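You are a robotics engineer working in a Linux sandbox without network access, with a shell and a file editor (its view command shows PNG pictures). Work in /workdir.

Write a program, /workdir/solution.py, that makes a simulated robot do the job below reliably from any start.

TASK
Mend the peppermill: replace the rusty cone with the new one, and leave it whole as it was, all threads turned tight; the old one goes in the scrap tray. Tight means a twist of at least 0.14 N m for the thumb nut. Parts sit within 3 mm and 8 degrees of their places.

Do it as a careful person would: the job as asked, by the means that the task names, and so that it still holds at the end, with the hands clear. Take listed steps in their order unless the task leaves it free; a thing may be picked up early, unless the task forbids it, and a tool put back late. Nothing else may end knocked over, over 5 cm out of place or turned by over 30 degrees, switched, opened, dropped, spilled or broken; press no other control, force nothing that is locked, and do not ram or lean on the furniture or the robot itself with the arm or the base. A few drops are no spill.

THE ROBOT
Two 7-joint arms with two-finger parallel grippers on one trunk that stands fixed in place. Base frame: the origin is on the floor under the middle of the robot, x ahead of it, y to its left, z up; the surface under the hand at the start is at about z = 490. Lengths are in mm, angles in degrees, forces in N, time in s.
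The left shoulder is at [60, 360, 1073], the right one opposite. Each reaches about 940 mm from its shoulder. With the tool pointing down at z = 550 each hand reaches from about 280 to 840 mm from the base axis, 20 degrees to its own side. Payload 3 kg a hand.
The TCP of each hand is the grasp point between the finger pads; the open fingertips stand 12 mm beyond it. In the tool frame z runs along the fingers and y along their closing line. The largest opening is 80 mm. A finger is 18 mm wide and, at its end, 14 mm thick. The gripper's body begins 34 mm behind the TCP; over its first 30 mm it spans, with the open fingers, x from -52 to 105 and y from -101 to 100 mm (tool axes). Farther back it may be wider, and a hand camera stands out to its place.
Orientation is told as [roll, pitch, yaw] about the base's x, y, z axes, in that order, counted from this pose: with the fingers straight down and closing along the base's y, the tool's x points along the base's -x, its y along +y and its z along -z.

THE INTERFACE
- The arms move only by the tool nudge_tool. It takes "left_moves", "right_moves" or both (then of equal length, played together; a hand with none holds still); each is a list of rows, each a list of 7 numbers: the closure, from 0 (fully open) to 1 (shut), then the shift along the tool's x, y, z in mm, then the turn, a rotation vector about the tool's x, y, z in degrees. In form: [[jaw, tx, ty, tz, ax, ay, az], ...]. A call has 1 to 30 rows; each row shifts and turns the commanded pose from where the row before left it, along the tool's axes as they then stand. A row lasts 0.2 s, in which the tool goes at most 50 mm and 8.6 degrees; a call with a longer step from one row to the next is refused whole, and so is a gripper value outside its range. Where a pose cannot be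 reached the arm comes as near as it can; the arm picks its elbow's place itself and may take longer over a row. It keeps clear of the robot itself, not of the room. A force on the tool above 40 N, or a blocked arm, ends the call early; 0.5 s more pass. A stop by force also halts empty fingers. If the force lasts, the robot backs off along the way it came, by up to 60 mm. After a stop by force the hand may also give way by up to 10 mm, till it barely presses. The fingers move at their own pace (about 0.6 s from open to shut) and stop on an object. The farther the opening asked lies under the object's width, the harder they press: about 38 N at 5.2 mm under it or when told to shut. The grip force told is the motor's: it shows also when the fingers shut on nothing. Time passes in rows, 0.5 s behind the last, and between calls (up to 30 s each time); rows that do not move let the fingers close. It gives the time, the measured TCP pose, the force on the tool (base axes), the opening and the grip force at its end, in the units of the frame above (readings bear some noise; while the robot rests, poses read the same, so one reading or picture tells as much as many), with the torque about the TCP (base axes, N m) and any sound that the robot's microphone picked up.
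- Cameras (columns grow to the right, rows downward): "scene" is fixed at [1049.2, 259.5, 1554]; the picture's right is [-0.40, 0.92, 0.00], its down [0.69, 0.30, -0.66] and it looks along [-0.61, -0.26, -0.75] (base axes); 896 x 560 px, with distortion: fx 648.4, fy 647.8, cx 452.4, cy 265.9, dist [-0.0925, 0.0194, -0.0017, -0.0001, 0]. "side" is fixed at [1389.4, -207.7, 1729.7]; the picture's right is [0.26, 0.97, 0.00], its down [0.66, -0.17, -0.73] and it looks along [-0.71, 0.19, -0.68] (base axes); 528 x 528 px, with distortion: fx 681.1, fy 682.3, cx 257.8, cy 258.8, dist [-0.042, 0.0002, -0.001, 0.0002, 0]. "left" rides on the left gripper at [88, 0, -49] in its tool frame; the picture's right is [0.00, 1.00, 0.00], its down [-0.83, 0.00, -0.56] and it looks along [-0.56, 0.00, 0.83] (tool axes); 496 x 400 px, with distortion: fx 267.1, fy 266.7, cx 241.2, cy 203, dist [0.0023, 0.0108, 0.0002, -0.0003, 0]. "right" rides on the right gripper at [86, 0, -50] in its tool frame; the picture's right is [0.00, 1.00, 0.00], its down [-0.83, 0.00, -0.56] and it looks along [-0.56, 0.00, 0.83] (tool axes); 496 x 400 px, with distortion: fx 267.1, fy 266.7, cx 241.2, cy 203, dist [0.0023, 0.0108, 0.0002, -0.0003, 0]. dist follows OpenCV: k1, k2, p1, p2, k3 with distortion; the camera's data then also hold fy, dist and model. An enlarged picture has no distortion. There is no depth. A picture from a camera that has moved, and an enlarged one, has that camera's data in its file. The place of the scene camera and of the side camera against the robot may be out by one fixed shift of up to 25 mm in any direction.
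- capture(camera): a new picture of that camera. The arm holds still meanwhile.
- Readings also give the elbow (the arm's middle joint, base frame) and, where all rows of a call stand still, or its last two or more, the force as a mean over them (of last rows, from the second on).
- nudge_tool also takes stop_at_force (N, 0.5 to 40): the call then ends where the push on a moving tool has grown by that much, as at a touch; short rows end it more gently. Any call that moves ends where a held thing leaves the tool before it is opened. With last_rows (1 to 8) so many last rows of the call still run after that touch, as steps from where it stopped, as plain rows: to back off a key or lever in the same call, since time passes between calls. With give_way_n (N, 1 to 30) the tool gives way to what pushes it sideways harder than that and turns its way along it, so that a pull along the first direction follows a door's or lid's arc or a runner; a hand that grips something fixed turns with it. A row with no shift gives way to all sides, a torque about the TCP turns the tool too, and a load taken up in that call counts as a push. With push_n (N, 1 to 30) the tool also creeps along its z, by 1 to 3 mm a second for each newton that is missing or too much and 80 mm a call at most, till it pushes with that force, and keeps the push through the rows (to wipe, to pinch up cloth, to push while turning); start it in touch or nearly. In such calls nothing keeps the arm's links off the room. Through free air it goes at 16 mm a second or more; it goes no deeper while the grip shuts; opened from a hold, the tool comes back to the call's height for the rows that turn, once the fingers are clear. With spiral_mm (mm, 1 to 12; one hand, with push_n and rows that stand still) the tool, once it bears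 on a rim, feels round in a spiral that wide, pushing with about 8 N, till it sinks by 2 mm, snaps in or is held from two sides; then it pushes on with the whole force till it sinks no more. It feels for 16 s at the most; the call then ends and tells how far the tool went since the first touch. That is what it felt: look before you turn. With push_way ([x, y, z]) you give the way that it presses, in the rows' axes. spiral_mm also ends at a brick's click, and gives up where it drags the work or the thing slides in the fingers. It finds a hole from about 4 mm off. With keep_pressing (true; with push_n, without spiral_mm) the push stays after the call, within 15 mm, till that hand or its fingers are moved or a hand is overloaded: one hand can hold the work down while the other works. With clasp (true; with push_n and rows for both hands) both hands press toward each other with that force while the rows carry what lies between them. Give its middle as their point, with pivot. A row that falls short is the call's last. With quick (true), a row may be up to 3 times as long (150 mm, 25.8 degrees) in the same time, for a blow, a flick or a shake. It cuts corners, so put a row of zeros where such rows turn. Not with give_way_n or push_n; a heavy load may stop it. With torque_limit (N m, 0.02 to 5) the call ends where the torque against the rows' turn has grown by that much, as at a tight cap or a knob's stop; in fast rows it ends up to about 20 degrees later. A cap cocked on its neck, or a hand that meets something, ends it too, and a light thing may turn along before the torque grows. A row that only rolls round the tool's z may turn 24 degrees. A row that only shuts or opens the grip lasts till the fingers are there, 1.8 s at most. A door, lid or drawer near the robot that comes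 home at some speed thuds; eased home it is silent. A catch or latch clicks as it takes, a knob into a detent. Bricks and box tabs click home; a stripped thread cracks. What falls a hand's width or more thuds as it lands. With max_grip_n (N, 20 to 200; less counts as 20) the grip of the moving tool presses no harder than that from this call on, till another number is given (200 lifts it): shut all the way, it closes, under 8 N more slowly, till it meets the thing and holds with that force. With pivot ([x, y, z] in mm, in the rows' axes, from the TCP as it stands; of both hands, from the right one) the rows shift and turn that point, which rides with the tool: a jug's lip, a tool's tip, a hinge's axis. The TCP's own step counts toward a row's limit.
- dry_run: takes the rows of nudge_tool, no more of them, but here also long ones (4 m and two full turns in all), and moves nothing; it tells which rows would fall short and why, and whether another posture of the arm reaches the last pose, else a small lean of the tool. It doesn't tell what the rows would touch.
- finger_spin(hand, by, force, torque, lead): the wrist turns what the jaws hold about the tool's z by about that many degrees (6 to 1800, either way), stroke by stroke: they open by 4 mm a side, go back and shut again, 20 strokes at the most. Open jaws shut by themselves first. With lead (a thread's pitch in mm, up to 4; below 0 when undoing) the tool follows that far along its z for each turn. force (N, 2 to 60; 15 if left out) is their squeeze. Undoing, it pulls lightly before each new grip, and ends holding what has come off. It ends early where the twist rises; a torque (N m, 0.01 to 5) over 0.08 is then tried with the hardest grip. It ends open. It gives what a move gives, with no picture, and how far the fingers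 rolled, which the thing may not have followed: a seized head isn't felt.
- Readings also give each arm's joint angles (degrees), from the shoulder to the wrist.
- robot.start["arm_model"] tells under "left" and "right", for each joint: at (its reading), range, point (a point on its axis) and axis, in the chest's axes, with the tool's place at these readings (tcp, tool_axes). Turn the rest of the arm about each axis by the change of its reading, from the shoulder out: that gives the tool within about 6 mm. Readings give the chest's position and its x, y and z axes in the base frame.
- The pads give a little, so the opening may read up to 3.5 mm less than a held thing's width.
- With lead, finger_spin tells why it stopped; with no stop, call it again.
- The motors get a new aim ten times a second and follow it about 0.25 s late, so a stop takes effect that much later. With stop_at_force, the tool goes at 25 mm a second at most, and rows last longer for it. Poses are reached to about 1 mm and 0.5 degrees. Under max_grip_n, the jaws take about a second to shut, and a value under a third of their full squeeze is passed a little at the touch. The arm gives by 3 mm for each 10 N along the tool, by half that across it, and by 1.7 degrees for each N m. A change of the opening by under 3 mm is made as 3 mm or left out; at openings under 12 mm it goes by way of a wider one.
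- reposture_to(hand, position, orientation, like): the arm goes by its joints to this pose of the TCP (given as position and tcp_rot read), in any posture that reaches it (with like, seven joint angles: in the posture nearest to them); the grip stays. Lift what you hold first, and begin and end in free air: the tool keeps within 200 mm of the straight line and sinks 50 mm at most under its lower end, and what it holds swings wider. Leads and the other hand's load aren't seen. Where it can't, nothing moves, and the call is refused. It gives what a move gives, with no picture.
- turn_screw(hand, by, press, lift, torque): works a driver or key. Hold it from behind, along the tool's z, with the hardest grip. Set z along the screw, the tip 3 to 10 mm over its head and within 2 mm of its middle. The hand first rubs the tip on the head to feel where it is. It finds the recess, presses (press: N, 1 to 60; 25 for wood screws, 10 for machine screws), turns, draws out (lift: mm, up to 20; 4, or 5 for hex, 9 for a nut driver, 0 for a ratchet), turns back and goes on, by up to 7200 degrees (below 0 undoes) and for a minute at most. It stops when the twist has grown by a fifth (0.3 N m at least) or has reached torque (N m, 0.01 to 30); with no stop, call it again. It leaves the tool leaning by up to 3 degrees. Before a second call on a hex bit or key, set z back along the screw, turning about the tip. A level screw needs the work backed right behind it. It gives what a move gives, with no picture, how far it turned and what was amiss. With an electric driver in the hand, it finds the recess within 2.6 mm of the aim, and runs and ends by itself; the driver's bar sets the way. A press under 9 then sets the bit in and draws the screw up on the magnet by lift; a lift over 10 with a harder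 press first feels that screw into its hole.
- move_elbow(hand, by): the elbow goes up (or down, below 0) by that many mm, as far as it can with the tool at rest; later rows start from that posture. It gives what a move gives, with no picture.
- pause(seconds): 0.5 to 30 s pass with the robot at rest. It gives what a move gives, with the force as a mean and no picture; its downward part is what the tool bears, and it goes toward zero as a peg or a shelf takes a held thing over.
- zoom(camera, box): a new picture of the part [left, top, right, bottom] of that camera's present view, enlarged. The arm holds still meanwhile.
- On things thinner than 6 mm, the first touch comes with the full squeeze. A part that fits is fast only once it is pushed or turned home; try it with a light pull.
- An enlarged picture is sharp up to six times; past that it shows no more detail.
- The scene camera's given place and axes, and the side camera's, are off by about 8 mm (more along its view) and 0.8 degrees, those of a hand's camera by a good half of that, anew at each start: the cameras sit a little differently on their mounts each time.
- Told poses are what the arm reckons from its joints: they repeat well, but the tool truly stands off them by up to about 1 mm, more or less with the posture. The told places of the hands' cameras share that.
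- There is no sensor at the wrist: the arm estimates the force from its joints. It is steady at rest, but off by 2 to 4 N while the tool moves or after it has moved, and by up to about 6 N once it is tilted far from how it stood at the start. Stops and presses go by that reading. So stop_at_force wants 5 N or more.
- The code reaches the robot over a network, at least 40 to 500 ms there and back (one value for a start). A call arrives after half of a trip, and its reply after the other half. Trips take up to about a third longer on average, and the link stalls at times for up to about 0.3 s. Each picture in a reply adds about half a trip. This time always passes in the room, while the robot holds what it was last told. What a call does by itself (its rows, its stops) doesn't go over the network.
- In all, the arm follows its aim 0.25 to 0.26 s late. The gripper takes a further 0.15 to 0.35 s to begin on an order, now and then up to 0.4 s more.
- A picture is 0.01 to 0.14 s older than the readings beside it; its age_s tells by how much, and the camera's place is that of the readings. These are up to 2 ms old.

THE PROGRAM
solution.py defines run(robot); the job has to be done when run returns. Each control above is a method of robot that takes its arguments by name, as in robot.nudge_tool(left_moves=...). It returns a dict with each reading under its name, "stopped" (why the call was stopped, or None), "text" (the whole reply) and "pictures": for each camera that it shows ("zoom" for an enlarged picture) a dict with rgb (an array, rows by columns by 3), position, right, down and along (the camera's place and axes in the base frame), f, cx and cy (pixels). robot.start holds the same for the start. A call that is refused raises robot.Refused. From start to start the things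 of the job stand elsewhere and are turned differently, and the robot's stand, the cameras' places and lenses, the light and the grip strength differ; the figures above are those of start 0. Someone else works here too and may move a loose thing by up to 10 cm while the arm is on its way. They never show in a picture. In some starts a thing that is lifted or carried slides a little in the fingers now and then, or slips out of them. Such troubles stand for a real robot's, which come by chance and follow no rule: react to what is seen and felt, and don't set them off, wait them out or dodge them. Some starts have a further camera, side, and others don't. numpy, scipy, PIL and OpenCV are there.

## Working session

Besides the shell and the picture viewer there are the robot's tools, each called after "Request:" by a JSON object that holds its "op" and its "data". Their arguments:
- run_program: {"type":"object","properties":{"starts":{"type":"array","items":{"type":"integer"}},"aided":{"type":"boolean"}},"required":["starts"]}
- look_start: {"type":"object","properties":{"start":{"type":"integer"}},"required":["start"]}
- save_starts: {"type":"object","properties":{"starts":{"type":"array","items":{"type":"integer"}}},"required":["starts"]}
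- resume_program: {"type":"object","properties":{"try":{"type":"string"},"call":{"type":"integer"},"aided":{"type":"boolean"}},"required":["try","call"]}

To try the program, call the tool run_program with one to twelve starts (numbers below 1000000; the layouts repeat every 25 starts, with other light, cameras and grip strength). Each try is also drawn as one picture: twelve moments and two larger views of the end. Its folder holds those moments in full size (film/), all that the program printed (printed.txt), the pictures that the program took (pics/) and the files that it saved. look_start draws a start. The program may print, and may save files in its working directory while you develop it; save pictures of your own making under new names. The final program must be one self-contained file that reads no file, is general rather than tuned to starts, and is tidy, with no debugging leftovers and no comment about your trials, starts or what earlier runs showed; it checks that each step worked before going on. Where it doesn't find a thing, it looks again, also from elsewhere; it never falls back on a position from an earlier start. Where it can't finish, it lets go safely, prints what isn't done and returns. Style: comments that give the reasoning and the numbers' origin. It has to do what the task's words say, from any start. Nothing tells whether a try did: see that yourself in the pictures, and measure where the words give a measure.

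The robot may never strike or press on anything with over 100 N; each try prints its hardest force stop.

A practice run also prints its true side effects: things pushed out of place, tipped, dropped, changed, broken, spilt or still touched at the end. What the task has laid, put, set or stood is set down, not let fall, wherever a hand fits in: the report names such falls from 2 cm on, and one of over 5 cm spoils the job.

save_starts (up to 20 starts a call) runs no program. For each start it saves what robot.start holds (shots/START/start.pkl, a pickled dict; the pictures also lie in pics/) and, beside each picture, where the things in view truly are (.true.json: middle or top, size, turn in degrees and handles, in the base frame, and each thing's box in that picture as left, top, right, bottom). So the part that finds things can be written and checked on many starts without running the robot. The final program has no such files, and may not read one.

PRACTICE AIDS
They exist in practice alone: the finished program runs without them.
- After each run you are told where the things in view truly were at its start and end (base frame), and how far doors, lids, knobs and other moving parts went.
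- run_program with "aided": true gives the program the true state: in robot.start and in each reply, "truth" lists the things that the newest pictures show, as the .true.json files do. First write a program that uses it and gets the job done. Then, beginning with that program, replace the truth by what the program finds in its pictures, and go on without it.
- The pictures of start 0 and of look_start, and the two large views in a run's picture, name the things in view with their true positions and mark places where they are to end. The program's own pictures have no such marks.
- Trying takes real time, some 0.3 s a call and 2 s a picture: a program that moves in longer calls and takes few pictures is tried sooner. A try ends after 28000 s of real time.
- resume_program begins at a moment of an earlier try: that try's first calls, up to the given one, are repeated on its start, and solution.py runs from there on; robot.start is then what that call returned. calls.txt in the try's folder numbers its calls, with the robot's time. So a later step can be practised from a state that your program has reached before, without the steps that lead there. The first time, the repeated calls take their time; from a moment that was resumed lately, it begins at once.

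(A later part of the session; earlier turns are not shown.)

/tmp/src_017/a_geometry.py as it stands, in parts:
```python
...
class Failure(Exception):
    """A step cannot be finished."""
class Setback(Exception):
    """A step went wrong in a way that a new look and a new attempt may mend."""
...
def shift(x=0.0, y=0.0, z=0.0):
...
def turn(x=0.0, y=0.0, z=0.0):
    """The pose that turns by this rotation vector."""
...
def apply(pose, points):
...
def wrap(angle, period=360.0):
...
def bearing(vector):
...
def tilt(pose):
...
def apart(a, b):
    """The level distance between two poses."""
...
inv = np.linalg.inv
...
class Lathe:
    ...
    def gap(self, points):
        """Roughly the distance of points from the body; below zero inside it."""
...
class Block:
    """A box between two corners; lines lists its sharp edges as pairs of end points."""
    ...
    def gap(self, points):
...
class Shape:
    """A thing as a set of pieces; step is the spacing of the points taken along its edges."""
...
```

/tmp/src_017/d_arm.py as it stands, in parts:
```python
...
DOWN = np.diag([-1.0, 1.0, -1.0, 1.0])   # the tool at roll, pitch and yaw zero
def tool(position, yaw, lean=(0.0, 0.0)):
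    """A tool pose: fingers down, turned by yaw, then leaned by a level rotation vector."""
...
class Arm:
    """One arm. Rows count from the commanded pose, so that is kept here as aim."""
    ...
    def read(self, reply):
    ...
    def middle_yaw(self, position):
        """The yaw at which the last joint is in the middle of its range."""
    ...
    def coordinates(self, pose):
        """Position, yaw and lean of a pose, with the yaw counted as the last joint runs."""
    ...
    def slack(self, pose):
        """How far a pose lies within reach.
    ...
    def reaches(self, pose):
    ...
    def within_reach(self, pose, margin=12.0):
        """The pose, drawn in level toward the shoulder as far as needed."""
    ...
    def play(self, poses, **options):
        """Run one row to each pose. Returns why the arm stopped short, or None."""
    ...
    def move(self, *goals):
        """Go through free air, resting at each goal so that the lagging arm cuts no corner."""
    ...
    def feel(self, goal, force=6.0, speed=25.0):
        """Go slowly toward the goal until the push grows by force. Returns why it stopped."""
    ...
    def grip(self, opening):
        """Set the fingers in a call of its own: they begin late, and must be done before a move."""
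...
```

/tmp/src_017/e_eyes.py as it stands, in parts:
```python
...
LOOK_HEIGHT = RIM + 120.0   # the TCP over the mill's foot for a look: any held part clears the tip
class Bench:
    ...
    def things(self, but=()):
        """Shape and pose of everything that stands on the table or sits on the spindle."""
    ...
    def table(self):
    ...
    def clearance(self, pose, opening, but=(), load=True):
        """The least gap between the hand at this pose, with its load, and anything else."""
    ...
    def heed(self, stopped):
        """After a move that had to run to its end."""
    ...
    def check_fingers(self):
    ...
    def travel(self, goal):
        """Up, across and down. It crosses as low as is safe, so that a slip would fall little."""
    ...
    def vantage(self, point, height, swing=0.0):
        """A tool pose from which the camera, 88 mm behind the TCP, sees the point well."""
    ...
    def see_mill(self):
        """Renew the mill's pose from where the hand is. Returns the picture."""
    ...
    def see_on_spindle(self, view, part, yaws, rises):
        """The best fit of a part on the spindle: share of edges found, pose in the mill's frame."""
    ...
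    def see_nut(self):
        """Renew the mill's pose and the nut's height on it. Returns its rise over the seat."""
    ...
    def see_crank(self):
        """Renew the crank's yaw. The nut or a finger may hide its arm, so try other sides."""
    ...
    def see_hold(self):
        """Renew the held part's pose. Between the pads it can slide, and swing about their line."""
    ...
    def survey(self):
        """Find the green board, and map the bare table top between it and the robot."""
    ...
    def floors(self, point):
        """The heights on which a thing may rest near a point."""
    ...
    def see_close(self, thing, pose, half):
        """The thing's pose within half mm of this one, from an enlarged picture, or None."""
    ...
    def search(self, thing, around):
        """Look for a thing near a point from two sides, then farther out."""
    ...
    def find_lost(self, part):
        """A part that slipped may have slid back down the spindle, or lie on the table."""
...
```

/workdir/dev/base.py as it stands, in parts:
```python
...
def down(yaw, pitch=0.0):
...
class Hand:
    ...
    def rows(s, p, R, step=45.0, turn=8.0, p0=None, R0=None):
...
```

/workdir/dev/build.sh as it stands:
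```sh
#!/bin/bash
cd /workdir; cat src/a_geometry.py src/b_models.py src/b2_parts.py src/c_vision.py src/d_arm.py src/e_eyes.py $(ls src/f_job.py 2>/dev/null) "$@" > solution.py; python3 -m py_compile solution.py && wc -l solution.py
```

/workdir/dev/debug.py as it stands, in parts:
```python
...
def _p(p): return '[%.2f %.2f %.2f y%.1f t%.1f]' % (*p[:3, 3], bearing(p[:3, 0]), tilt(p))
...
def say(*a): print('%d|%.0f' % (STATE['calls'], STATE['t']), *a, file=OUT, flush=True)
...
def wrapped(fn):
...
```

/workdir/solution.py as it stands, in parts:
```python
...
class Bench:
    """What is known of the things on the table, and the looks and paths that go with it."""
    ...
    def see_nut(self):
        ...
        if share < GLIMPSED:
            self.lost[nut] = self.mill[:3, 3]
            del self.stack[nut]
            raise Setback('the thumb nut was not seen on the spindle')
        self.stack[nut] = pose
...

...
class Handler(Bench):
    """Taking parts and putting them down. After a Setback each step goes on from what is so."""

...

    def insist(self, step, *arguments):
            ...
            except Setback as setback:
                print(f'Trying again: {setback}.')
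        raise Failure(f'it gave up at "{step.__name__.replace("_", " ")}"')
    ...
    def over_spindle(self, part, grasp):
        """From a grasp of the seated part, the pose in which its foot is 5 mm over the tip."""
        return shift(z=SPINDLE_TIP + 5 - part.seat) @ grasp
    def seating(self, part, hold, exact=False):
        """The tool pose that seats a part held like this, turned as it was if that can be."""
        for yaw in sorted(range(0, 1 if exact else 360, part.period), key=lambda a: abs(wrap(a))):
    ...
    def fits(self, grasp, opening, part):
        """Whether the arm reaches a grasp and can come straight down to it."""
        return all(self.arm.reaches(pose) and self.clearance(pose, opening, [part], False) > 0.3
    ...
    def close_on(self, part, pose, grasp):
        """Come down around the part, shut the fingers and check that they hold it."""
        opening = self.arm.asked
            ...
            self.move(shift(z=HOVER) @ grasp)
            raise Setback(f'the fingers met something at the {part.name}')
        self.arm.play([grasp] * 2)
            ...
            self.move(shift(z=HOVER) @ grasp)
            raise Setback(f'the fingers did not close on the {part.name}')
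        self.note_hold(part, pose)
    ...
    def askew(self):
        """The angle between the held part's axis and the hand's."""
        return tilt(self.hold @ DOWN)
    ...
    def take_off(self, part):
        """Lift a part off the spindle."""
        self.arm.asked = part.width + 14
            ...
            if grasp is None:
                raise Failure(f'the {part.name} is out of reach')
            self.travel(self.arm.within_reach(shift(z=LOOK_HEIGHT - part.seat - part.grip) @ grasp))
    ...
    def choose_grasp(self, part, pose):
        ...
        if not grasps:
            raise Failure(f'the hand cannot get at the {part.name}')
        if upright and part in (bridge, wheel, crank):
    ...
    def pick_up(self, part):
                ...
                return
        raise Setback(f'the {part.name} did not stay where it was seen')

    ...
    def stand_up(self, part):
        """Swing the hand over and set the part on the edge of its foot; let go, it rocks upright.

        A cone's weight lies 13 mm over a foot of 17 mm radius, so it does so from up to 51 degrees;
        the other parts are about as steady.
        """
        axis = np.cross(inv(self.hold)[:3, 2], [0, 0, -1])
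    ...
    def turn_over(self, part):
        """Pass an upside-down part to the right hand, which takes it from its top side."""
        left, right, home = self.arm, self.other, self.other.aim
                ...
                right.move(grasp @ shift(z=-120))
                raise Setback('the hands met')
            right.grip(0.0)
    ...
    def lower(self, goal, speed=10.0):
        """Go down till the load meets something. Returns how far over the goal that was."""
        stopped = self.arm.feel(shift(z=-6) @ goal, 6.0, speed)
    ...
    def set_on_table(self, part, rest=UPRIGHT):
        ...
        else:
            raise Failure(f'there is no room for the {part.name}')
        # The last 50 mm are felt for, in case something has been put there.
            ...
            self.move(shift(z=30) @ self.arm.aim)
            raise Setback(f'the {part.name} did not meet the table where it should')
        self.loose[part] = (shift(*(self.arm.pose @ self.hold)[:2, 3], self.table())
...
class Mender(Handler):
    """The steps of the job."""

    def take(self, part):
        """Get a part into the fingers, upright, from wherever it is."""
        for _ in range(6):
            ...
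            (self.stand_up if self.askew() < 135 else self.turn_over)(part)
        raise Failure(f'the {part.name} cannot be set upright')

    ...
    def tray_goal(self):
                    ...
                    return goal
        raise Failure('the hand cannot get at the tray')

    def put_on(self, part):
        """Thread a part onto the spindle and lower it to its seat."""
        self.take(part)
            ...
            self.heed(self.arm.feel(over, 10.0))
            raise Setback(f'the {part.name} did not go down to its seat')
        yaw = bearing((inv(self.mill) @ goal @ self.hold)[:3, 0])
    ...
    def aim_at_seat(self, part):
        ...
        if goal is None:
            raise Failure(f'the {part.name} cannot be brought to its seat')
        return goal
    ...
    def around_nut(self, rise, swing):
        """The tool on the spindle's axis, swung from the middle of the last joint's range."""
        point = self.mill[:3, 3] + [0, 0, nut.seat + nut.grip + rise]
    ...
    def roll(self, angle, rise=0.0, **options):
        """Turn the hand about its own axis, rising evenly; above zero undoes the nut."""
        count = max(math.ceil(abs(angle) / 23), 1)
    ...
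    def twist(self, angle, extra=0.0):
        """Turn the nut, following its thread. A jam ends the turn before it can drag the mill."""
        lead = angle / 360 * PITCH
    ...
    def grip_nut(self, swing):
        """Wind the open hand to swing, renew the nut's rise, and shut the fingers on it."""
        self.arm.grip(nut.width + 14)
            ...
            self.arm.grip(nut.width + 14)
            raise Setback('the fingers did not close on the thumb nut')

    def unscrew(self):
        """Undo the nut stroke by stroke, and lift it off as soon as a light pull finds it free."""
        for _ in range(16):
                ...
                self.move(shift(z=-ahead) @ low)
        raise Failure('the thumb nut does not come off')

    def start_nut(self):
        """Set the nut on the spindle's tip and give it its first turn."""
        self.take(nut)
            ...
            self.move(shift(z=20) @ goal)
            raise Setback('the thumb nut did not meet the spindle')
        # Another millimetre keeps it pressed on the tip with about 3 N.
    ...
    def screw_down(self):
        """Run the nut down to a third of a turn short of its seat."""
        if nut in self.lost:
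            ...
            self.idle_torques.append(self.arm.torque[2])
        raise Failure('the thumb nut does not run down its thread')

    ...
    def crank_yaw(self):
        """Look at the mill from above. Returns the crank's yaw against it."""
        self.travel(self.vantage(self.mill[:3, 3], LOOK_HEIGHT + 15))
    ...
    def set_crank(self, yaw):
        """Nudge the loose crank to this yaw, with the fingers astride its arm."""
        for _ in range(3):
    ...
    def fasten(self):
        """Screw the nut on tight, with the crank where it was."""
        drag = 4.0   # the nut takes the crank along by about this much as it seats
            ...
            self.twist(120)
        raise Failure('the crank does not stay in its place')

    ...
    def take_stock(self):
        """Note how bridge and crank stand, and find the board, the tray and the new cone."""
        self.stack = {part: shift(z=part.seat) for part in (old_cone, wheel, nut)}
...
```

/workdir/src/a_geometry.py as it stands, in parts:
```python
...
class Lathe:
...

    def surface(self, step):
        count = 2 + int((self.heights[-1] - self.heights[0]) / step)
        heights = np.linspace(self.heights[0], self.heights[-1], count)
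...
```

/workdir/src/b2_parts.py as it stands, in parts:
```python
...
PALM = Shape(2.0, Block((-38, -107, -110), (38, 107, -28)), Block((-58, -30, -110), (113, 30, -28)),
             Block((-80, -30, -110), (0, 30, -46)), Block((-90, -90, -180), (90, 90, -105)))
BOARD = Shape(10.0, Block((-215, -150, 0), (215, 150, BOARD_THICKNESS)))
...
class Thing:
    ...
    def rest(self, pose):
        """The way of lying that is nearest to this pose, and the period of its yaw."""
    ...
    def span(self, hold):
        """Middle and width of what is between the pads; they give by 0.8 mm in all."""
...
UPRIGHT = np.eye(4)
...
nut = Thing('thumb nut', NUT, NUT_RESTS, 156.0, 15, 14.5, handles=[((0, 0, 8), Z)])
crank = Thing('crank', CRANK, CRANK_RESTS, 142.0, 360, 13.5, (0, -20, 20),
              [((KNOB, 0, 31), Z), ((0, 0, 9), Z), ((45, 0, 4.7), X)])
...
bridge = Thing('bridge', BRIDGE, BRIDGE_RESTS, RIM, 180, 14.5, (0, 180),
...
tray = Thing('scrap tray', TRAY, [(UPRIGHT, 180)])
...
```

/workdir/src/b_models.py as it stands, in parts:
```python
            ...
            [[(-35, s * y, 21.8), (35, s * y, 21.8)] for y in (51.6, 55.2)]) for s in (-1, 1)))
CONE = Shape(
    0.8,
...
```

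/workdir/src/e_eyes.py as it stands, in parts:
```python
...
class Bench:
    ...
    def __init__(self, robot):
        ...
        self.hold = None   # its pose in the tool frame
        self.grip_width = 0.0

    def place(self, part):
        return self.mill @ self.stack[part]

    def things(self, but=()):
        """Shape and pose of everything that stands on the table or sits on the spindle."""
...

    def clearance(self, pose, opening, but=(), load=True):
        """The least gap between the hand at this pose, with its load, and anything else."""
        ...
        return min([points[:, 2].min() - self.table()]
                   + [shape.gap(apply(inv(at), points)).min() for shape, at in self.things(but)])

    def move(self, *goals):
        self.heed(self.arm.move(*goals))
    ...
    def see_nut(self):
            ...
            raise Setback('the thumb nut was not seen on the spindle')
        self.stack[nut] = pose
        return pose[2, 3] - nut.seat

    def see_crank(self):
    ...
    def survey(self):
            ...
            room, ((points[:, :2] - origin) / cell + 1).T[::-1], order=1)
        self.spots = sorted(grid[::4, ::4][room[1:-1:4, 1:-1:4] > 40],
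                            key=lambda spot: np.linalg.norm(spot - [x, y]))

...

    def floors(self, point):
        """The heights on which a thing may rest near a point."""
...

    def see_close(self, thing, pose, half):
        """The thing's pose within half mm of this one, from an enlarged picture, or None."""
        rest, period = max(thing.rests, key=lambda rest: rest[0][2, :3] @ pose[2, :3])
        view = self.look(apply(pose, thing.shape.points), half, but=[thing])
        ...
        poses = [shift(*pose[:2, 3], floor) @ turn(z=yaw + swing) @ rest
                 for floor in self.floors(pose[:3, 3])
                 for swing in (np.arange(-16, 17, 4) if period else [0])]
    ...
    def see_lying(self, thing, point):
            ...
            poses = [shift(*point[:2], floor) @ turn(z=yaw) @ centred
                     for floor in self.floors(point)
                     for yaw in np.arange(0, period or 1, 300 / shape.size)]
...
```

```bash
cd /workdir && cat > dev/sub.py <<'E'
import glob
def _find(a):
    hits = [f for f in sorted(glob.glob('/workdir/src/*.py')) for _ in range(open(f).read().count(a))]
    if len(hits) != 1: print('!!! NOT APPLIED', len(hits), repr(a[:90])); return None
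    return hits[0]
def sub(a, b):
    f = _find(a)
    if f: s = open(f).read(); open(f, 'w').write(s.replace(a, b))
def between(a, b, new):
    f = _find(a)
    if f:
        s = open(f).read(); i = s.index(a); j = s.find(b, i + 1) if b else len(s)
        if j < 0: print('!!! NO END', repr(b)); return
        open(f, 'w').write(s[:i] + new + s[j:])
E
python3 - <<'E'
exec(open('dev/sub.py').read())
sub("Block((-90, -90, -180), (90, 90, -105)))", "Block((-90, -90, -240), (90, 90, -105)))")
between("    def floors(self, point):", "    def see_close(", '''    def floors(self, thing, point):
        """The heights on which a thing may rest near a point that is good to about 20 mm."""
        edge = BOARD.pieces[0].outside(apply(inv(self.board), point))
        heights = [height for height, there in ((self.mill[2, 3], edge < 30),
                                                (self.table(), edge > -20)) if there]
        if thing is not tray and self.over_tray(point):
            return [self.loose[tray][2, 3] + TRAY_FLOOR]
        return heights

    def over_tray(self, point):
        return tray in self.loose and TRAY_INSIDE.outside(apply(inv(self.loose[tray]), point)) < 0

''')
sub("""    def surface(self, step):
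        ticks =""", '''    def outside(self, point):
        """The same for one point, as seen from above."""
        return np.maximum(self.low - point, point - self.high)[:2].max()

    def surface(self, step):
        ticks =''')
sub("CONE = Shape(", "TRAY_INSIDE = Block((-41.6, -51.6, TRAY_FLOOR), (41.6, 51.6, 21.8))\nCONE = Shape(")
sub("rest, period = max(thing.rests, key=lambda rest: rest[0][2, :3] @ pose[2, :3])", "rest, period = thing.rest(pose)")
sub("self.floors(pose[:3, 3])", "self.floors(thing, apply(pose, thing.shape.middle))")
sub("self.floors(point)", "self.floors(thing, point)")
sub("""        self.grip_width = 0.0

""", """        self.grip_width = 0.0
        self.nut_bias = None   # how much too high the pictures show the nut
        self.bare = None   # gives the distance from points to the edge of the bare table top
        self.spots = []    # where a part may be laid

""")
sub("""        self.stack[nut] = pose
        return pose[2, 3] - nut.seat
""", """        if self.nut_bias is None:   # at the first look it is still tight on its seat
            self.nut_bias = pose[2, 3] - nut.seat
        self.stack[nut] = shift(z=-self.nut_bias) @ pose
        return self.rise()

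    def rise(self):
        return self.stack[nut][2, 3] - nut.seat
""")
sub("""        self.spots = sorted(grid[::4, ::4][room[1:-1:4, 1:-1:4] > 40],
                            key=lambda spot: np.linalg.norm(spot - [x, y]))""", """        # The robot's side of the mill comes first: a part that rolls off there stays in reach.
        self.spots = sorted(grid[::4, ::4][room[1:-1:4, 1:-1:4] > 40],
                            key=lambda spot: np.linalg.norm(spot - [x - 150, y + 40]))""")
sub("    def clearance(self, pose, opening, but=(), load=True):", "    def clearance(self, pose, opening, load=True):")
sub("for shape, at in self.things(but)])\n\n    def move", "for shape, at in self.things()])\n\n    def move")
sub("""        self.stack[nut]), None""", "") if False else None
E
cat > src/f_job.py <<'E'


# ------------------------------------------------------------------------------------- handling

HOVER = 55.0     # the TCP's height over a grip for the last look
ROOM = 14.0      # how much wider than a part the fingers open to take it or let it go
STROKE = 300.0   # the last joint runs through 328 degrees


def opening_for(part, pose, grasp):
    return part.span(inv(grasp) @ pose)[1] + ROOM


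def leaned_grasp(part, pose, point, yaw, lean):
    """A grasp at a point of a part, with the fingertips a millimetre or more over its floor.

    Above zero, lean tips the hand away from its camera. Over a table there is room for that from
    -21 to 39 degrees.
    """
    x, y, z = apply(pose, point)
    floor, a = apply(pose, part.shape.points)[:, 2].min(), math.radians(abs(lean))
    z = max(z, floor + 12 * math.cos(a) + 9 * math.sin(a) + 1.2)
    return shift(x, y, z) @ turn(z=yaw) @ turn(y=lean) @ DOWN


class Handler(Bench):
    """Taking parts and putting them down. After a Setback each step goes on from what is so."""

    def __init__(self, robot):
        super().__init__(robot)
        self.other = Arm(robot, 'right')
        self.yaws = {}   # how each part sat on the spindle at first

    def insist(self, step, *arguments):
        for _ in range(6):
            try:
                return step(*arguments)
            except Setback as setback:
                print(f'Trying again: {setback}.')
        raise Failure('six attempts failed')

    # ----- choosing a grasp

    def grasps(self, part, pose, yaw=None):
        """Tool poses that hold an upright part, those nearest to this yaw of the tool first."""
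        yaw = self.arm.coordinates(self.arm.aim)[3] if yaw is None else yaw
        for lean in (0, 10, -10, 20, -20) if part.shape is CONE else (0,):
            poses = [pose @ shift(z=part.grip) @ turn(z=skew) @ turn(y=lean) @ DOWN
                     for skew in part.skews]
            if part is not crank:
                poses.sort(key=lambda grasp: abs(self.arm.coordinates(grasp)[3] - yaw))
            yield from poses

    def over_spindle(self, part, grasp):
        """From a grasp of the seated part, the pose in which its foot is 5 mm over the tip."""
        return shift(z=SPINDLE_TIP + 5 - part.seat) @ grasp

    def seating(self, part, hold, exact=False):
        """The tool pose that seats a part held like this, turned as it was if that can be."""
        for yaw in sorted(range(0, 1 if exact else 360, part.period), key=lambda a: abs(wrap(a))):
            pose = self.mill @ shift(z=part.seat) @ turn(z=self.yaws[part] + yaw) @ inv(hold)
            if self.arm.reaches(pose) and self.arm.reaches(self.over_spindle(part, pose)):
                return pose
        return None

    def fits(self, grasp, opening):
        """Whether the arm reaches a grasp and can come straight down to it."""
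        return all(self.arm.reaches(pose) and self.clearance(pose, opening, load=False) > 0.3
                   for pose in (shift(z=rise) @ grasp for rise in (0, 25, HOVER)))

    def useful_grasps(self, part, pose):
        """Grasps on the table from which a part can be seated, stood up or turned over."""
        if tilt(pose) < 45:
            # The nut is taken with the hand wound up for its first turn.
            wound = self.arm.middle_yaw(self.mill[:3, 3]) + STROKE / 2
            grasps = self.grasps(part, pose, wound if part is nut else None)
        elif tilt(pose) > 135:
            floor = apply(pose, part.shape.points)[:, 2].min()
            grasps = self.grasps(part, shift(*pose[:2, 3], floor) @ turn(z=bearing(pose[:3, 0])))
        else:   # on its side: the hand leans toward the part's top as far as it can
            point, top = part.handles[0][0], bearing(pose[:3, 2])
            grasps = (leaned_grasp(part, pose, point, top + swing, lean)
                      for swing, lean in ((0, 39), (180, -21), (0, 35), (180, -17), (0, 31)))
        return (grasp for grasp in grasps if self.fits(grasp, opening_for(part, pose, grasp)))

    def rescue_grasps(self, part, pose):
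        """Grasps that only serve to fetch a part from beside the mill or from far out."""
        for lean, (point, axis) in itertools.product((0, 10, -10, 20, -20, 30, 39), part.handles):
            along = pose[:3, axis]
            for swing in range(0, 360, 15 if abs(along[2]) > 0.7 else 180):
                grasp = leaned_grasp(part, pose, point, bearing(along) + swing, lean)
                if self.fits(grasp, opening_for(part, pose, grasp)):
                    yield grasp

    def choose_grasp(self, part, pose):
        """A useful grasp or None; if it can be, one from which the part is seated as it sat."""
        grasps = self.useful_grasps(part, pose)
        if tilt(pose) < 45 and part in (bridge, wheel, crank):
            return min(grasps, default=None, key=lambda grasp: [
                self.seating(part, inv(grasp) @ pose, exact) is None for exact in (True, False)])
        return next(grasps, None)

    # ----- taking

    def close_on(self, part, pose, grasp):
        """Come down around the part, shut the fingers and check that they hold it."""
        opening = self.arm.asked
        self.move(shift(z=28) @ grasp)
        if self.arm.feel(grasp, 7.0):
            self.move(shift(z=HOVER) @ grasp)
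            raise Setback(f'the fingers met something at the {part.name}')
        self.arm.play([grasp] * 2)
        self.arm.grip(0.0)
        if abs(self.arm.opening - (opening - ROOM)) > 2.5:
            self.arm.grip(opening)
            self.move(shift(z=HOVER) @ grasp)
            raise Setback(f'the fingers did not close on the {part.name}')
        self.note_hold(part, pose)

    def note_hold(self, part, pose):
        self.stack.pop(part, None)
        self.loose.pop(part, None)
        self.held, self.hold, self.grip_width = part, inv(self.arm.pose) @ pose, self.arm.opening
        self.hold[1, 3] -= part.span(self.hold)[0]   # the pads draw it onto their middle plane

    def askew(self):
        """The angle between the held part's axis and the hand's."""
        return tilt(self.hold @ DOWN)

    def take_off(self, part):
        """Lift a part off the spindle."""
        for _ in range(2):
            pose = self.place(part)
            grasp = next((g for g in self.grasps(part, pose) if self.arm.reaches(g)
                          and self.arm.reaches(self.over_spindle(part, g))), None)
            if grasp is None:
                raise Failure(f'the {part.name} is out of reach')
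            self.arm.asked = opening_for(part, pose, grasp)
            self.travel(self.arm.within_reach(shift(z=LOOK_HEIGHT - part.seat - part.grip) @ grasp))
            self.see_mill()
            if part is crank:
                self.see_crank()
            change = self.place(part) @ inv(pose)
            if abs(bearing(change[:3, 0])) < 10:
                break
        self.close_on(part, self.place(part), change @ grasp)
        self.heed(self.arm.feel(self.over_spindle(part, self.arm.aim), 10.0))

    def pick_up(self, part):
        """Take a part from the table. One that lies awkwardly is first laid in a better place."""
        for _ in range(6):
            pose = self.loose[part]
            useful = self.choose_grasp(part, pose)
            grasp = next(self.rescue_grasps(part, pose), None) if useful is None else useful
            if grasp is None:
                raise Failure(f'the hand cannot get at the {part.name}')
            self.arm.asked = opening_for(part, pose, grasp)
            self.travel(shift(z=HOVER) @ grasp)
            seen = self.see_close(part, pose, 12)
            if seen is None:
                self.search(part, pose[:3, 3])
                continue
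            self.loose[part] = seen
            if apart(seen, pose) < 4 and abs(bearing((seen @ inv(pose))[:3, 0])) < 5:
                self.close_on(part, seen, seen @ inv(pose) @ grasp)
                self.move(shift(z=25) @ self.arm.aim)
                if useful is not None:
                    return
                self.insist(self.unload)
                if part in self.lost:
                    self.find_lost(part)
        raise Setback(f'the {part.name} did not stay where it was seen')

    # ----- putting down

    def lower(self, goal, speed=10.0):
        """Go down till the load meets something. Returns how far over the goal that was."""
        stopped = self.arm.feel(shift(z=-6) @ goal, 6.0, speed)
        self.check_fingers()
        return self.arm.pose[2, 3] - goal[2, 3] if stopped else -math.inf

    def let_go(self):
        self.held = None
        self.arm.grip(self.grip_width + ROOM)
        self.move(self.arm.within_reach(shift(z=HOVER) @ self.arm.aim, 0))

    def free_place(self, part, rest):
        """Where to lay the held part like this, with room to take it again.

        Returns the tool's pose for that, and the pose in which the part will settle.
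        """
        now = bearing((self.arm.aim @ self.hold @ inv(rest))[:3, 0])
        others = self.things(but=[BOARD])
        for spot, swing in itertools.product(self.spots, (0, 45, -45, 90, -90, 135, -135, 180)):
            place = shift(*spot, self.table()) @ turn(z=now + swing)
            points, goal = apply(place @ rest, part.shape.points), place @ rest @ inv(self.hold)
            # If the part has slid up between the fingers, their tips meet the table first.
            tips = apply(goal, [(x, y, 12) for x in (-9, 9) for y in (-40, 40)])[:, 2].min()
            goal = shift(z=max(self.table() + 1 - tips, 0)) @ goal
            settled = place @ part.rest(rest)[0]
            if (self.bare(points).min() > 25 and self.arm.slack(goal) > 40
                    and all(shape.gap(apply(inv(at), points)).min() > 50 for shape, at in others)
                    and self.fits(goal, self.grip_width + ROOM)
                    and self.clearance(shift(z=15) @ goal, 60, load=False) > 12
                    and next(self.useful_grasps(part, settled), None) is not None):
                return goal, settled
        raise Failure(f'there is no room for the {part.name}')

    def set_on_table(self, part, rest=UPRIGHT):
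        """Set the held part down on bare table near the mill."""
        goal, settled = self.free_place(part, rest)
        # The last 50 mm are felt for, in case something has been put there.
        self.travel(shift(z=50) @ goal)
        stopped = self.arm.feel(shift(z=10) @ goal, 6.0)
        self.check_fingers()
        if stopped or abs(self.lower(goal)) > 5.9:
            self.spots = [spot for spot in self.spots if apart(shift(*spot), settled) > 40]
            self.move(shift(z=30) @ self.arm.aim)
            raise Setback(f'the {part.name} did not meet the table where it should')
        self.loose[part] = settled
        self.let_go()

    def unload(self):
        """Free the hand of what it holds, laying that down the way up that it is."""
        if self.held:
            self.set_on_table(self.held, self.held.rest(self.arm.aim @ self.hold)[0])

    # ----- parts that have fallen over

    def stand_up(self, part):
        """Swing the hand over and set the part on the edge of its foot; let go, it rocks upright.

        A cone's weight lies 13 mm over a foot of 17 mm radius, so it does so from up to 51 degrees;
        the other parts are about as steady.
        """
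        axis = np.cross(inv(self.hold)[:3, 2], [0, 0, -1])
        for lean in range(20, 43, 3):
            pose = turn(*(lean * axis / np.linalg.norm(axis)))
            pose = shift(z=-apply(pose, part.shape.points)[:, 2].min()) @ pose
            if self.clearance(shift(-2000, 0, self.table()) @ pose @ inv(self.hold), 40,
                              load=False) > 0.5:
                break
        self.set_on_table(part, pose)

    def turn_over(self, part):
        """Pass an upside-down part to the right hand, which takes it from its top side."""
        left, right, home = self.arm, self.other, self.other.aim
        middle = np.array([self.mill[0, 3] - 230, 0, self.table() + 190])
        self.travel(tool(middle, 0))
        self.move(tool(middle, 0, (-90, 0)))
        self.see_hold()
        pose = left.pose @ self.hold
        # The right fingers go crosswise to the left ones on the nut, beside them on the bridge.
        if part is bridge:
            grasp = tool(apply(pose, [0, 0, 11]) - [36, 0, 0], 0, (90, 0))
        else:
            grasp = tool(apply(pose, [0, 0, part.grip]), -90, (90, 0))
        right.asked = opening_for(part, pose, grasp)
        try:
            if right.move(grasp @ shift(z=-120), grasp @ shift(z=-35)) or right.feel(grasp, 7.0):
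                right.move(grasp @ shift(z=-120))
                raise Setback('the hands met')
            right.grip(0.0)
            self.held = None
            left.grip(self.grip_width + ROOM)
            left.move(left.aim @ shift(z=-60), tool(middle + [0, 430, 100], 0))
            self.arm = right
            self.note_hold(part, pose)
            self.grip_width = part.span(self.hold)[1]
            self.move(tool(middle, 0))
            self.insist(self.unload)
        finally:
            self.arm = left
            right.move(shift(z=max(middle[2] - right.aim[2, 3], 0)) @ right.aim, home)


# ------------------------------------------------------------------------------------------ job

TIGHT = 0.14   # N m


class Mender(Handler):
    """The steps of the job."""

    def __init__(self, robot):
        super().__init__(robot)
        self.home = self.arm.aim
        self.idle_torques = []   # what the arm reads about the spindle with nothing in its fingers

    def take_stock(self):
        """Note how bridge and crank stand, and find the board, the tray and the new cone."""
        self.stack = {part: shift(z=part.seat) for part in (old_cone, wheel, nut)}
        _, pose = self.see_on_spindle(self.see_mill(), bridge, (0, 90), [0])
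        self.mill = self.mill @ turn(z=90 * round(bearing(pose[:3, 0]) / 90))
        self.stack[bridge] = shift(z=bridge.seat)
        self.see_crank()
        self.yaws = {part: bearing(pose[:3, 0]) for part, pose in self.stack.items()}
        self.survey()
        self.search(tray, self.mill[:3, 3] + [0, -150, 0])
        self.search(new_cone, self.mill[:3, 3] + [0, 150, 0])

    def take(self, part):
        """Get a part into the fingers, upright, from wherever it is."""
        for _ in range(6):
            if part in self.lost:
                self.find_lost(part)
            if part in self.loose:
                self.pick_up(part)
            elif part is nut and part in self.stack:
                self.unscrew()
            elif part in self.stack:
                self.take_off(part)
            if self.askew() < 25:
                return
            self.see_hold()
            (self.stand_up if self.askew() < 135 else self.turn_over)(part)
        raise Failure(f'the {part.name} cannot be set upright')

    def park(self, part):
        self.take(part)
        self.see_hold()
        self.set_on_table(part)

    def scrap(self):
        """See to it that the rusty cone is in the tray."""
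        if old_cone in self.lost:
            self.find_lost(old_cone)
        if old_cone in self.loose and self.over_tray(apply(self.loose[old_cone], CONE.middle)):
            return
        self.take(old_cone)
        for _ in range(4):
            if tray in self.lost:
                self.search(tray, self.lost[tray])
            self.travel(self.arm.within_reach(shift(z=90) @ self.tray_goal(), 0))
            seen = self.see_close(tray, self.loose[tray], 15)
            if seen is not None:
                self.loose[tray] = seen
                self.see_hold()
                return self.set_in_tray()
            self.search(tray, self.loose[tray][:3, 3])
        raise Setback('the tray did not stay where it was seen')

    def set_in_tray(self):
        goal = self.tray_goal()
        self.travel(shift(z=30) @ goal)
        stopped = self.arm.feel(shift(z=10) @ goal, 6.0)
        self.check_fingers()
        if stopped or abs(self.lower(goal)) > 5.9:
            self.move(shift(z=40) @ self.arm.aim)
            raise Setback('the rusty cone did not meet the floor of the tray')
        pose = shift(*(self.arm.pose @ self.hold)[:2, 3], self.loose[tray][2, 3] + TRAY_FLOOR)
        self.let_go()
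        seen = self.see_close(old_cone, pose, 12)
        if seen is None:
            self.lost[old_cone] = pose[:3, 3]
            raise Setback('the rusty cone was not seen in the tray')
        self.loose[old_cone] = seen

    def tray_goal(self):
        """The tool pose that stands the held cone in the tray, as near its middle as can be."""
        middle = self.loose[tray] @ shift(z=TRAY_FLOOR)
        outward = bearing(middle[:3, 3] - self.arm.shoulder)
        now = bearing((self.arm.aim @ self.hold)[:3, 0])
        # The floor of 83 x 103 mm leaves the skirt 25 and 35 mm to each side.
        places = list(itertools.product((0, 15, -15), (0, 25, -25)))
        for lean, place in itertools.product((0, 8, 16), places):
            foot = apply(middle, [*place, 16.7 * math.sin(math.radians(lean))])
            for way, swing in itertools.product((0, 40, -40) if lean else (0,),
                                                sorted(range(-180, 180, 20), key=abs)):
                goal = (shift(*foot) @ turn(z=outward + way) @ turn(y=-lean)
                        @ turn(z=now + swing - outward - way) @ inv(self.hold))
                if self.arm.slack(goal) > 8 and self.fits(goal, self.grip_width + ROOM):
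                    return goal
        raise Failure('the hand cannot get at the tray')

    def put_on(self, part):
        """Thread a part onto the spindle and lower it to its seat."""
        self.take(part)
        if part is new_cone:   # it is round, so it goes in turned as it is
            self.yaws[part] = bearing((inv(self.mill) @ self.arm.aim @ self.hold)[:3, 0])
        over = self.over_spindle(part, self.aim_at_seat(part))
        self.travel(self.arm.within_reach(shift(z=8) @ over, 0))
        self.see_mill()
        self.see_hold()
        goal = self.aim_at_seat(part)
        over = self.over_spindle(part, goal)
        self.move(over)
        self.arm.play([self.arm.aim] * 3)
        # The arm is good to a millimetre and a bore has 0.3 mm of play. The chamfers make up the
        # rest: the arm gives 1 mm sideways to 7 N, which takes about twice that push on them.
        stopped = self.arm.feel(shift(z=-13) @ over, 14.0, 10.0)
        stopped = stopped or self.arm.feel(shift(z=5) @ goal, 9.0)
        self.check_fingers()
        rise = self.arm.pose[2, 3] - goal[2, 3] if stopped else self.lower(goal)
        if rise > 2.5 or rise < -6:
            self.heed(self.arm.feel(over, 10.0))
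            raise Setback(f'the {part.name} did not go down to its seat')
        yaw = bearing((inv(self.mill) @ goal @ self.hold)[:3, 0])
        self.stack[part] = shift(z=part.seat) @ turn(z=yaw)
        self.let_go()

    def aim_at_seat(self, part):
        goal = self.seating(part, self.hold)
        if goal is None:
            raise Failure(f'the {part.name} cannot be brought to its seat')
        return goal

    # ----- the nut

    def around_nut(self, rise, swing):
        """The tool on the spindle's axis, swung from the middle of the last joint's range."""
        point = self.mill[:3, 3] + [0, 0, nut.seat + nut.grip + rise]
        return tool(point, self.arm.middle_yaw(point) + swing)

    def roll(self, angle, rise=0.0, **options):
        """Turn the hand about its own axis, rising evenly; above zero undoes the nut."""
        count = max(math.ceil(abs(angle) / 23), 1)
        return self.arm.play([shift(z=rise * share) @ self.arm.aim @ turn(z=-angle * share)
                              for share in np.arange(1, count + 1) / count], **options)

    def twist(self, angle, extra=0.0):
        """Turn the nut, following its thread. A jam ends the turn before it can drag the mill."""
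        lead = angle / 360 * PITCH
        self.stack[nut] = shift(z=lead) @ self.stack[nut]
        return self.roll(angle, lead + extra, torque_limit=0.45 if angle > 0 else 0.3)

    def grip_nut(self, swing):
        """Wind the open hand to swing, renew the nut's rise, and shut the fingers on it."""
        self.arm.grip(NUT_WIDTH + ROOM)
        if apart(self.arm.aim, self.mill) > 3 or self.arm.aim[2, 3] > self.place(nut)[2, 3] + 30:
            self.travel(self.arm.within_reach(self.around_nut(70, swing)))
            self.see_mill()
            self.move(self.around_nut(30, swing))
            self.heed(self.arm.feel(self.around_nut(self.rise(), swing), 7.0))
        else:
            self.heed(self.roll(self.arm.coordinates(self.around_nut(0, swing))[3]
                                - self.arm.coordinates(self.arm.aim)[3]))
        self.move(self.around_nut(self.rise(), swing))
        self.idle_torques.append(self.arm.torque[2])
        self.move(self.around_nut(self.see_nut(), swing))
        self.idle_torques.append(self.arm.torque[2])
        self.arm.grip(0.0)
        if abs(self.arm.opening - NUT_WIDTH) > 2.5:
            self.arm.grip(NUT_WIDTH + ROOM)
            raise Setback('the fingers did not close on the thumb nut')

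    def unscrew(self):
        """Undo the nut stroke by stroke, and lift it off as soon as a light pull finds it free."""
        for _ in range(16):
            self.grip_nut(-STROKE / 2)
            hold = inv(self.arm.pose) @ self.place(nut)
            # Near the thread's end the hand runs ahead of it, to keep the free nut off the tip.
            ahead = 0.8 if self.rise() > THREAD - 2.5 else 0.0
            self.twist(STROKE, ahead)
            low = self.arm.aim
            if ahead and not self.arm.feel(shift(z=8) @ low, 6.0, 10.0):
                self.note_hold(nut, self.arm.pose @ hold)
                self.grip_width = NUT_WIDTH
                self.check_fingers()
                self.move(self.arm.within_reach(shift(z=5) @ self.arm.aim, 0))
                return
            if ahead:
                self.move(shift(z=-ahead) @ low)
        raise Failure('the thumb nut does not come off')

    def start_nut(self):
        """Set the nut on the spindle's tip and give it its first turn."""
        self.take(nut)
        self.travel(self.arm.within_reach(self.around_nut(25, STROKE / 2), 0))
        self.see_mill()
        self.see_hold()
        turned = self.around_nut(0, STROKE / 2) @ self.hold
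        axis = shift(*self.mill[:3, 3]) @ shift(z=SPINDLE_TIP) @ turn(z=bearing(turned[:3, 0]))
        goal = axis @ inv(self.hold)
        self.move(shift(z=5) @ goal)
        self.arm.play([self.arm.aim] * 3)
        if abs(self.lower(goal)) > 4:
            self.move(shift(z=20) @ goal)
            raise Setback('the thumb nut did not meet the spindle')
        # Another millimetre keeps it pressed on the tip with about 3 N.
        axis[2, 3] += self.arm.aim[2, 3] - goal[2, 3] - 1.0
        self.arm.play([axis @ shift(z=-angle / 360 * PITCH) @ turn(z=-angle) @ inv(self.hold)
                       for angle in np.linspace(0, STROKE, 39)[1:]], torque_limit=0.3)
        self.check_fingers()
        self.held, self.stack[nut] = None, shift(z=nut.seat + THREAD - 1)

    def ease_nut(self):
        """Undo the seated nut by a third of a turn, which frees the crank."""
        self.grip_nut(0)
        self.twist(120)

    def screw_down(self):
        """Run the nut down to a third of a turn short of its seat."""
        if nut in self.lost:
            self.find_lost(nut)
        if nut not in self.stack:
            self.start_nut()
        for _ in range(14):
            self.grip_nut(STROKE / 2)
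            left = self.rise() / PITCH * 360
            if left < 170:
                break
            # As long as the thread may not have caught, the hand presses lightly.
            press = 1.0 if self.rise() > THREAD - 0.7 else 0.0
            if self.twist(-min(STROKE, left - 120), -press) and self.rise() < PITCH:
                self.ease_nut()
                break
        else:
            raise Failure('the thumb nut does not run down its thread')
        self.arm.grip(NUT_WIDTH + ROOM)

    def tighten(self):
        """Turn the nut on in small steps till the pads slip on it.

        They do so at 0.2 to 0.35 N m, which is tight and overdoes nothing. One reading is good to
        0.08 N m, hence the mean of eight, taken against the readings with open fingers.
        """
        self.grip_nut(STROKE / 2)
        # Pressed down by 2 mm, about 7 N, the mill holds more twist before it turns along.
        self.move(shift(z=-2) @ self.arm.aim)
        torques, yaw = [0.0] * 7, bearing(self.mill[:3, 0])
        for _ in range(int(STROKE / 10)):
            self.heed(self.roll(-10, -0.1))
            torques.append(self.arm.torque[2] - np.mean(self.idle_torques))
            if torques[-1] > TIGHT / 2:
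                self.see_mill()
            # The mill turns along only from 0.3 N m on, so that tells as much.
            tight = np.mean(torques[-8:]) > 1.15 * TIGHT or wrap(yaw - bearing(self.mill[:3, 0])) > 6
            if tight:
                break
        self.arm.grip(NUT_WIDTH + ROOM)
        seated = self.see_nut() < 0.6
        self.move(shift(z=40) @ self.arm.aim)
        if not (tight and seated):
            raise Setback('the thumb nut is not tight on its seat')

    def crank_yaw(self):
        """Look at the mill from above. Returns the crank's yaw against it."""
        self.travel(self.vantage(self.mill[:3, 3], LOOK_HEIGHT + 15))
        self.see_mill()
        self.see_crank()
        return bearing(self.stack[crank][:3, 0])

    def set_crank(self, yaw):
        """Nudge the loose crank to this yaw, with the fingers astride its arm."""
        for _ in range(3):
            start = self.crank_yaw()
            angle = wrap(yaw - start)
            if abs(angle) < 2.5:
                return
            path = [self.mill @ turn(z=start + a) @ shift(35, 0, crank.seat + 14)
                    for a in np.linspace(0, angle, 2 + int(abs(angle) / 4))]
            # Leaning the hand 6 degrees gains 20 mm of reach.
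            choices = [[pose @ turn(x=lean) @ turn(z=swing) @ DOWN for pose in path]
                       for lean in (0, 6, -6) for swing in (0, 180)]
            poses = next((poses for poses in choices if all(map(self.arm.reaches, poses))), None)
            if poses is None:
                return
            self.arm.asked = 28.0
            self.move(self.arm.within_reach(shift(z=60) @ poses[0], 0), shift(z=20) @ poses[0])
            self.heed(self.arm.feel(poses[0], 7.0))
            self.arm.grip(14.5)   # the arm is 12.7 mm wide
            self.heed(self.arm.play(poses + poses[-1:] * 2))
            self.arm.grip(28.0)
            self.move(self.arm.within_reach(shift(z=60) @ self.arm.aim, 0))

    def fasten(self):
        """Screw the nut on tight, with the crank where it was."""
        drag = 2.0   # the nut takes the crank along by about this much as it seats
        for attempt in range(3):
            if attempt:
                self.insist(self.ease_nut)
            self.insist(self.screw_down)
            self.insist(self.set_crank, self.yaws[crank] + drag)
            self.insist(self.tighten)
            off = wrap(self.insist(self.crank_yaw) - self.yaws[crank])
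            if abs(off) < 6:
                return
            drag -= off
        raise Failure('the crank does not stay in its place')

    # ----- the whole

    def plan(self):
        """The steps in their order, each as its wording, its method and the method's arguments."""
        return [('find the mill', self.calibrate),
                ('find the tray and the new cone', self.take_stock),
                *((f'take off the {part.name}', self.park, part)
                  for part in (nut, crank, wheel, bridge)),
                ('put the rusty cone in the tray', self.scrap),
                *((f'put on the {part.name}', self.put_on, part)
                  for part in (new_cone, bridge, wheel, crank)),
                ('screw the thumb nut on tight', self.fasten)]

    def withdraw(self):
        """Lay down what is still held, and take the open hand up and back to where it began."""
        with contextlib.suppress(Failure):
            self.insist(self.unload)
        if self.held:   # there is no free place, so it is set on whatever is below
            self.arm.feel(shift(z=self.table() - self.arm.aim[2, 3]) @ self.arm.aim)
        self.arm.grip(min(self.arm.opening + ROOM, 80.0))
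        rise = max(self.home[2, 3] - self.arm.aim[2, 3], 0)
        self.arm.move(shift(z=min(rise, HOVER)) @ self.arm.aim,
                      self.arm.within_reach(shift(z=rise) @ self.arm.aim), self.home)


def run(robot):
    mender = Mender(robot)
    steps = mender.plan()
    try:
        mender.other.move(shift(-100, -230, 0) @ mender.other.aim)   # out of the left arm's way
        while steps:
            mender.insist(*steps[0][1:])
            del steps[0]
        print('The mill is mended.')
    except (Failure, robot.Refused) as reason:
        print(f'Stopped: {reason}. Not done: {", ".join(step[0] for step in steps)}.')
    with contextlib.suppress(robot.Refused):
        mender.withdraw()
E
grep -h "STEP crank_yaw" -A8 runs/017_*/log.txt | grep "CRANK" | wc -l; for s in 5 7 9 11 14 15 17 18 19 23; do awk '/SEE see_mill/{m=substr($9,2)} /STEP tighten/{t=1; b=c} /see_on_spindle CRANK/{c=substr($9,2)-m; if(!z){z=1} if (t){printf "%.1f ", c-b; t=0}}' runs/017_start$s/log.txt; done
```

```text
12
-1.1 -1.9 -1.2 -1.3 -1.2 -1.8 -1.4 -1.4 -0.4 -11.0 -4.2 -2.8 
```

```bash
cd /workdir && python3 - <<'E'
exec(open('dev/sub.py').read())
sub("""        for _ in range(6):
            pose = self.loose[part]
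            useful""", """        for _ in range(6):
            if part in self.lost:
                self.search(part, self.lost[part])
            pose = self.loose[part]
            useful""")
sub("""                self.search(part, pose[:3, 3])
                continue
            self.loose[part] = seen
            if apart""", """                self.lost[part] = pose[:3, 3]
                continue
            self.loose[part] = seen
            if apart""")
sub("""                self.insist(self.unload)
                if part in self.lost:
                    self.find_lost(part)
""", """                self.insist(self.unload)
""")
sub("""        seated = self.see_nut() < 0.6
        self.move(shift(z=40) @ self.arm.aim)
        if not (tight and seated):
            raise Setback('the thumb nut is not tight on its seat')""", """        self.move(shift(z=40) @ self.arm.aim)
        if not tight:
            raise Setback('the thumb nut is not tight')""")
sub("""            self.lost[nut] = self.mill[:3, 3]
            del self.stack[nut]
""", """            if self.rise() > THREAD - 2:   # so far up, it may have fallen off
                self.lost[nut] = self.mill[:3, 3]
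                del self.stack[nut]
""")
E
cat > dev/p3.py <<'E'

_finit = Failure.__init__
def _fi(s, *a): _finit(s, *a); say('FAILURE', *a)
Failure.__init__ = _fi
for _n in ('stand_up', 'turn_over', 'pick_up', 'unload', 'find_lost', 'search'):
    def _w(f, n=_n):
        def g(s, *a, **k):
            say('DO', n, *[getattr(x, 'name', '') for x in a[:1]]); return f(s, *a, **k)
        g.__name__ = n
        return g
    _c = Handler if _n in Handler.__dict__ else Bench
    setattr(_c, _n, _w(getattr(_c, _n)))
_close = Handler.close_on
def _cl(s, part, pose, grasp):
    t = STATE['truth'].get(part.name) or STATE['truth'].get('mill ' + part.name) or {}
    say('GRASP', part.name, _p(pose), 'tool', s.arm.coordinates(grasp), 'truth', t.get('centre'), t.get('tilt')); return _close(s, part, pose, grasp)
Handler.close_on = _cl
run = wrapped(run)
E
cat > dev/p4.py <<'E'

# ---- dev fault injection: open the fingers at a random row of a carry
import random
INJ = dict(n=0, max=4, p=0.4, rng=None, on=False)
_travel = Bench.travel
def _tr(s, goal):
    if INJ['rng'] is None: INJ['rng'] = random.Random(int(s.home[0, 3] * 100) + SEED)
    INJ['on'] = bool(s.held) and INJ['n'] < INJ['max'] and np.linalg.norm(goal[:3, 3] - s.arm.aim[:3, 3]) > 120 and INJ['rng'].random() < INJ['p'] and s.arm.side == 'left' and s.askew() < 25
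    try: return _travel(s, goal)
    finally: INJ['on'] = False
Bench.travel = _tr
_play = Arm.play
def _pl(s, poses, **o):
    if not INJ['on']: return _play(s, poses, **o)
    INJ['on'] = False; INJ['n'] += 1
    k = INJ['rng'].randrange(0, min(len(poses), 27) - 2); rows = []
    for i, pose in enumerate(poses[:k + 3]):
        step = inv(s.aim) @ pose; s.aim = pose
        rows.append([1.0 if i < k else 1 - (s.opening + 10) / 80, *step[:3, 3].tolist(), *Rotation.from_matrix(step[:3, :3]).as_rotvec(degrees=True).tolist()])
    say('INJECT', STATE['bench'].held.name, k, 'of', len(poses), 'at', poses[min(k + 1, len(poses) - 1)][:3, 3] - STATE['bench'].mill[:3, 3])
    s.read(s.robot.nudge_tool(left_moves=rows)); s.read(s.robot.nudge_tool(left_moves=[[1, 0, 0, 0, 0, 0, 0]]))
    return 'injected'
Arm.play = _pl
SEED = 1
E
dev/build.sh dev/debug.py dev/p3.py dev/p4.py && python3 - <<'E'
import os; os.chdir('/tmp')
exec(open('/workdir/solution.py').read())
for p in (nut,crank,wheel,bridge,new_cone):
    print(p.name, [np.round(p.span(inv(shift(z=p.grip)@turn(z=s)@DOWN)),1) for s in p.skews[:3]])
    for rest,_ in p.rests:
        for pt,ax in p.handles:
            print('   ', round(tilt(rest)), pt, [np.round(p.span(inv(leaned_grasp(p,rest,pt,bearing(rest[:3,ax]),l))@rest),1).tolist() for l in (0,39,-20)])
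E
```

```text
1789 solution.py
thumb nut [array([ 0. , 26.3]), array([ 0. , 26.4]), array([-0. , 26.4])]
    0 (0, 0, 8) [[0.0, 26.3], [0.0, 26.3], [0.0, 26.3]]
    180 (0, 0, 8) [[0.0, 26.4], [0.0, 26.4], [0.0, 26.4]]
    90 (0, 0, 8) [[0.0, 26.3], [0.0, 26.3], [0.0, 26.3]]
crank [array([ 0. , 22.5]), array([ 0. , 22.5]), array([ 0. , 22.5])]
    2 (80.0, 0, 31) [[-0.0, 21.2], [-0.0, 21.2], [-0.0, 21.2]]
    2 (0, 0, 9) [[0.0, 22.5], [0.0, 22.5], [0.0, 22.5]]
    2 (45, 0, 4.7) [[0.0, 11.9], [0.0, 11.9], [0.0, 11.9]]
    85 (80.0, 0, 31) [[0.1, 21.1], [0.1, 21.1], [0.1, 21.1]]
    85 (0, 0, 9) [[7.9, 38.6], [7.9, 38.6], [7.9, 38.6]]
    85 (45, 0, 4.7) [[0.0, 3.6], [0.0, 3.6], [0.0, 3.6]]
    85 (80.0, 0, 31) [[-0.1, 21.1], [-0.1, 21.1], [-0.1, 21.1]]
    85 (0, 0, 9) [[-7.9, 38.6], [-7.9, 38.6], [-7.9, 38.6]]
    85 (45, 0, 4.7) [[-0.0, 3.6], [-0.0, 3.6], [-0.0, 3.6]]
setting wheel [array([ 0. , 35.2]), array([ 0. , 35.2]), array([ 0. , 35.1])]
    0 (0, 0, 5) [[0.0, 35.2], [0.0, 35.2], [0.0, 35.2]]
    90 (0, 0, 5) [[0.0, 35.2], [0.0, 35.2], [0.0, 35.2]]
bridge [array([ 0. , 27.9]), array([ 0. , 27.9])]
    0 (0, 0, 3) [[0.0, 27.9], [0.0, 27.9], [0.0, 27.9]]
    0 (27, 0, 3) [[0.0, 21.0], [0.0, 21.0], [0.0, 21.0]]
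    0 (-27, 0, 3) [[0.0, 21.0], [0.0, 21.0], [0.0, 21.0]]
    0 (46, 0, 3) [[0.0, 21.0], [0.0, 21.0], [0.0, 21.0]]
    0 (-46, 0, 3) [[0.0, 21.0], [0.0, 21.0], [0.0, 21.0]]
    180 (0, 0, 3) [[-0.0, 27.9], [-0.0, 27.9], [-0.0, 27.9]]
    180 (27, 0, 3) [[0.0, 21.0], [0.0, 21.0], [0.0, 21.0]]
    180 (-27, 0, 3) [[0.0, 21.0], [0.0, 21.0], [0.0, 21.0]]
    180 (46, 0, 3) [[0.0, 21.0], [0.0, 21.0], [0.0, 21.0]]
    180 (-46, 0, 3) [[0.0, 21.0], [0.0, 21.0], [0.0, 21.0]]
new cone [array([ 0. , 13.8]), array([ 0. , 14.2]), array([ 0., 14.])]
    0 (0, 0, 39) [[0.0, 13.8], [0.0, 13.8], [0.0, 13.8]]
    104 (0, 0, 39) [[0.0, 13.8], [0.0, 13.8], [0.0, 13.8]]
```

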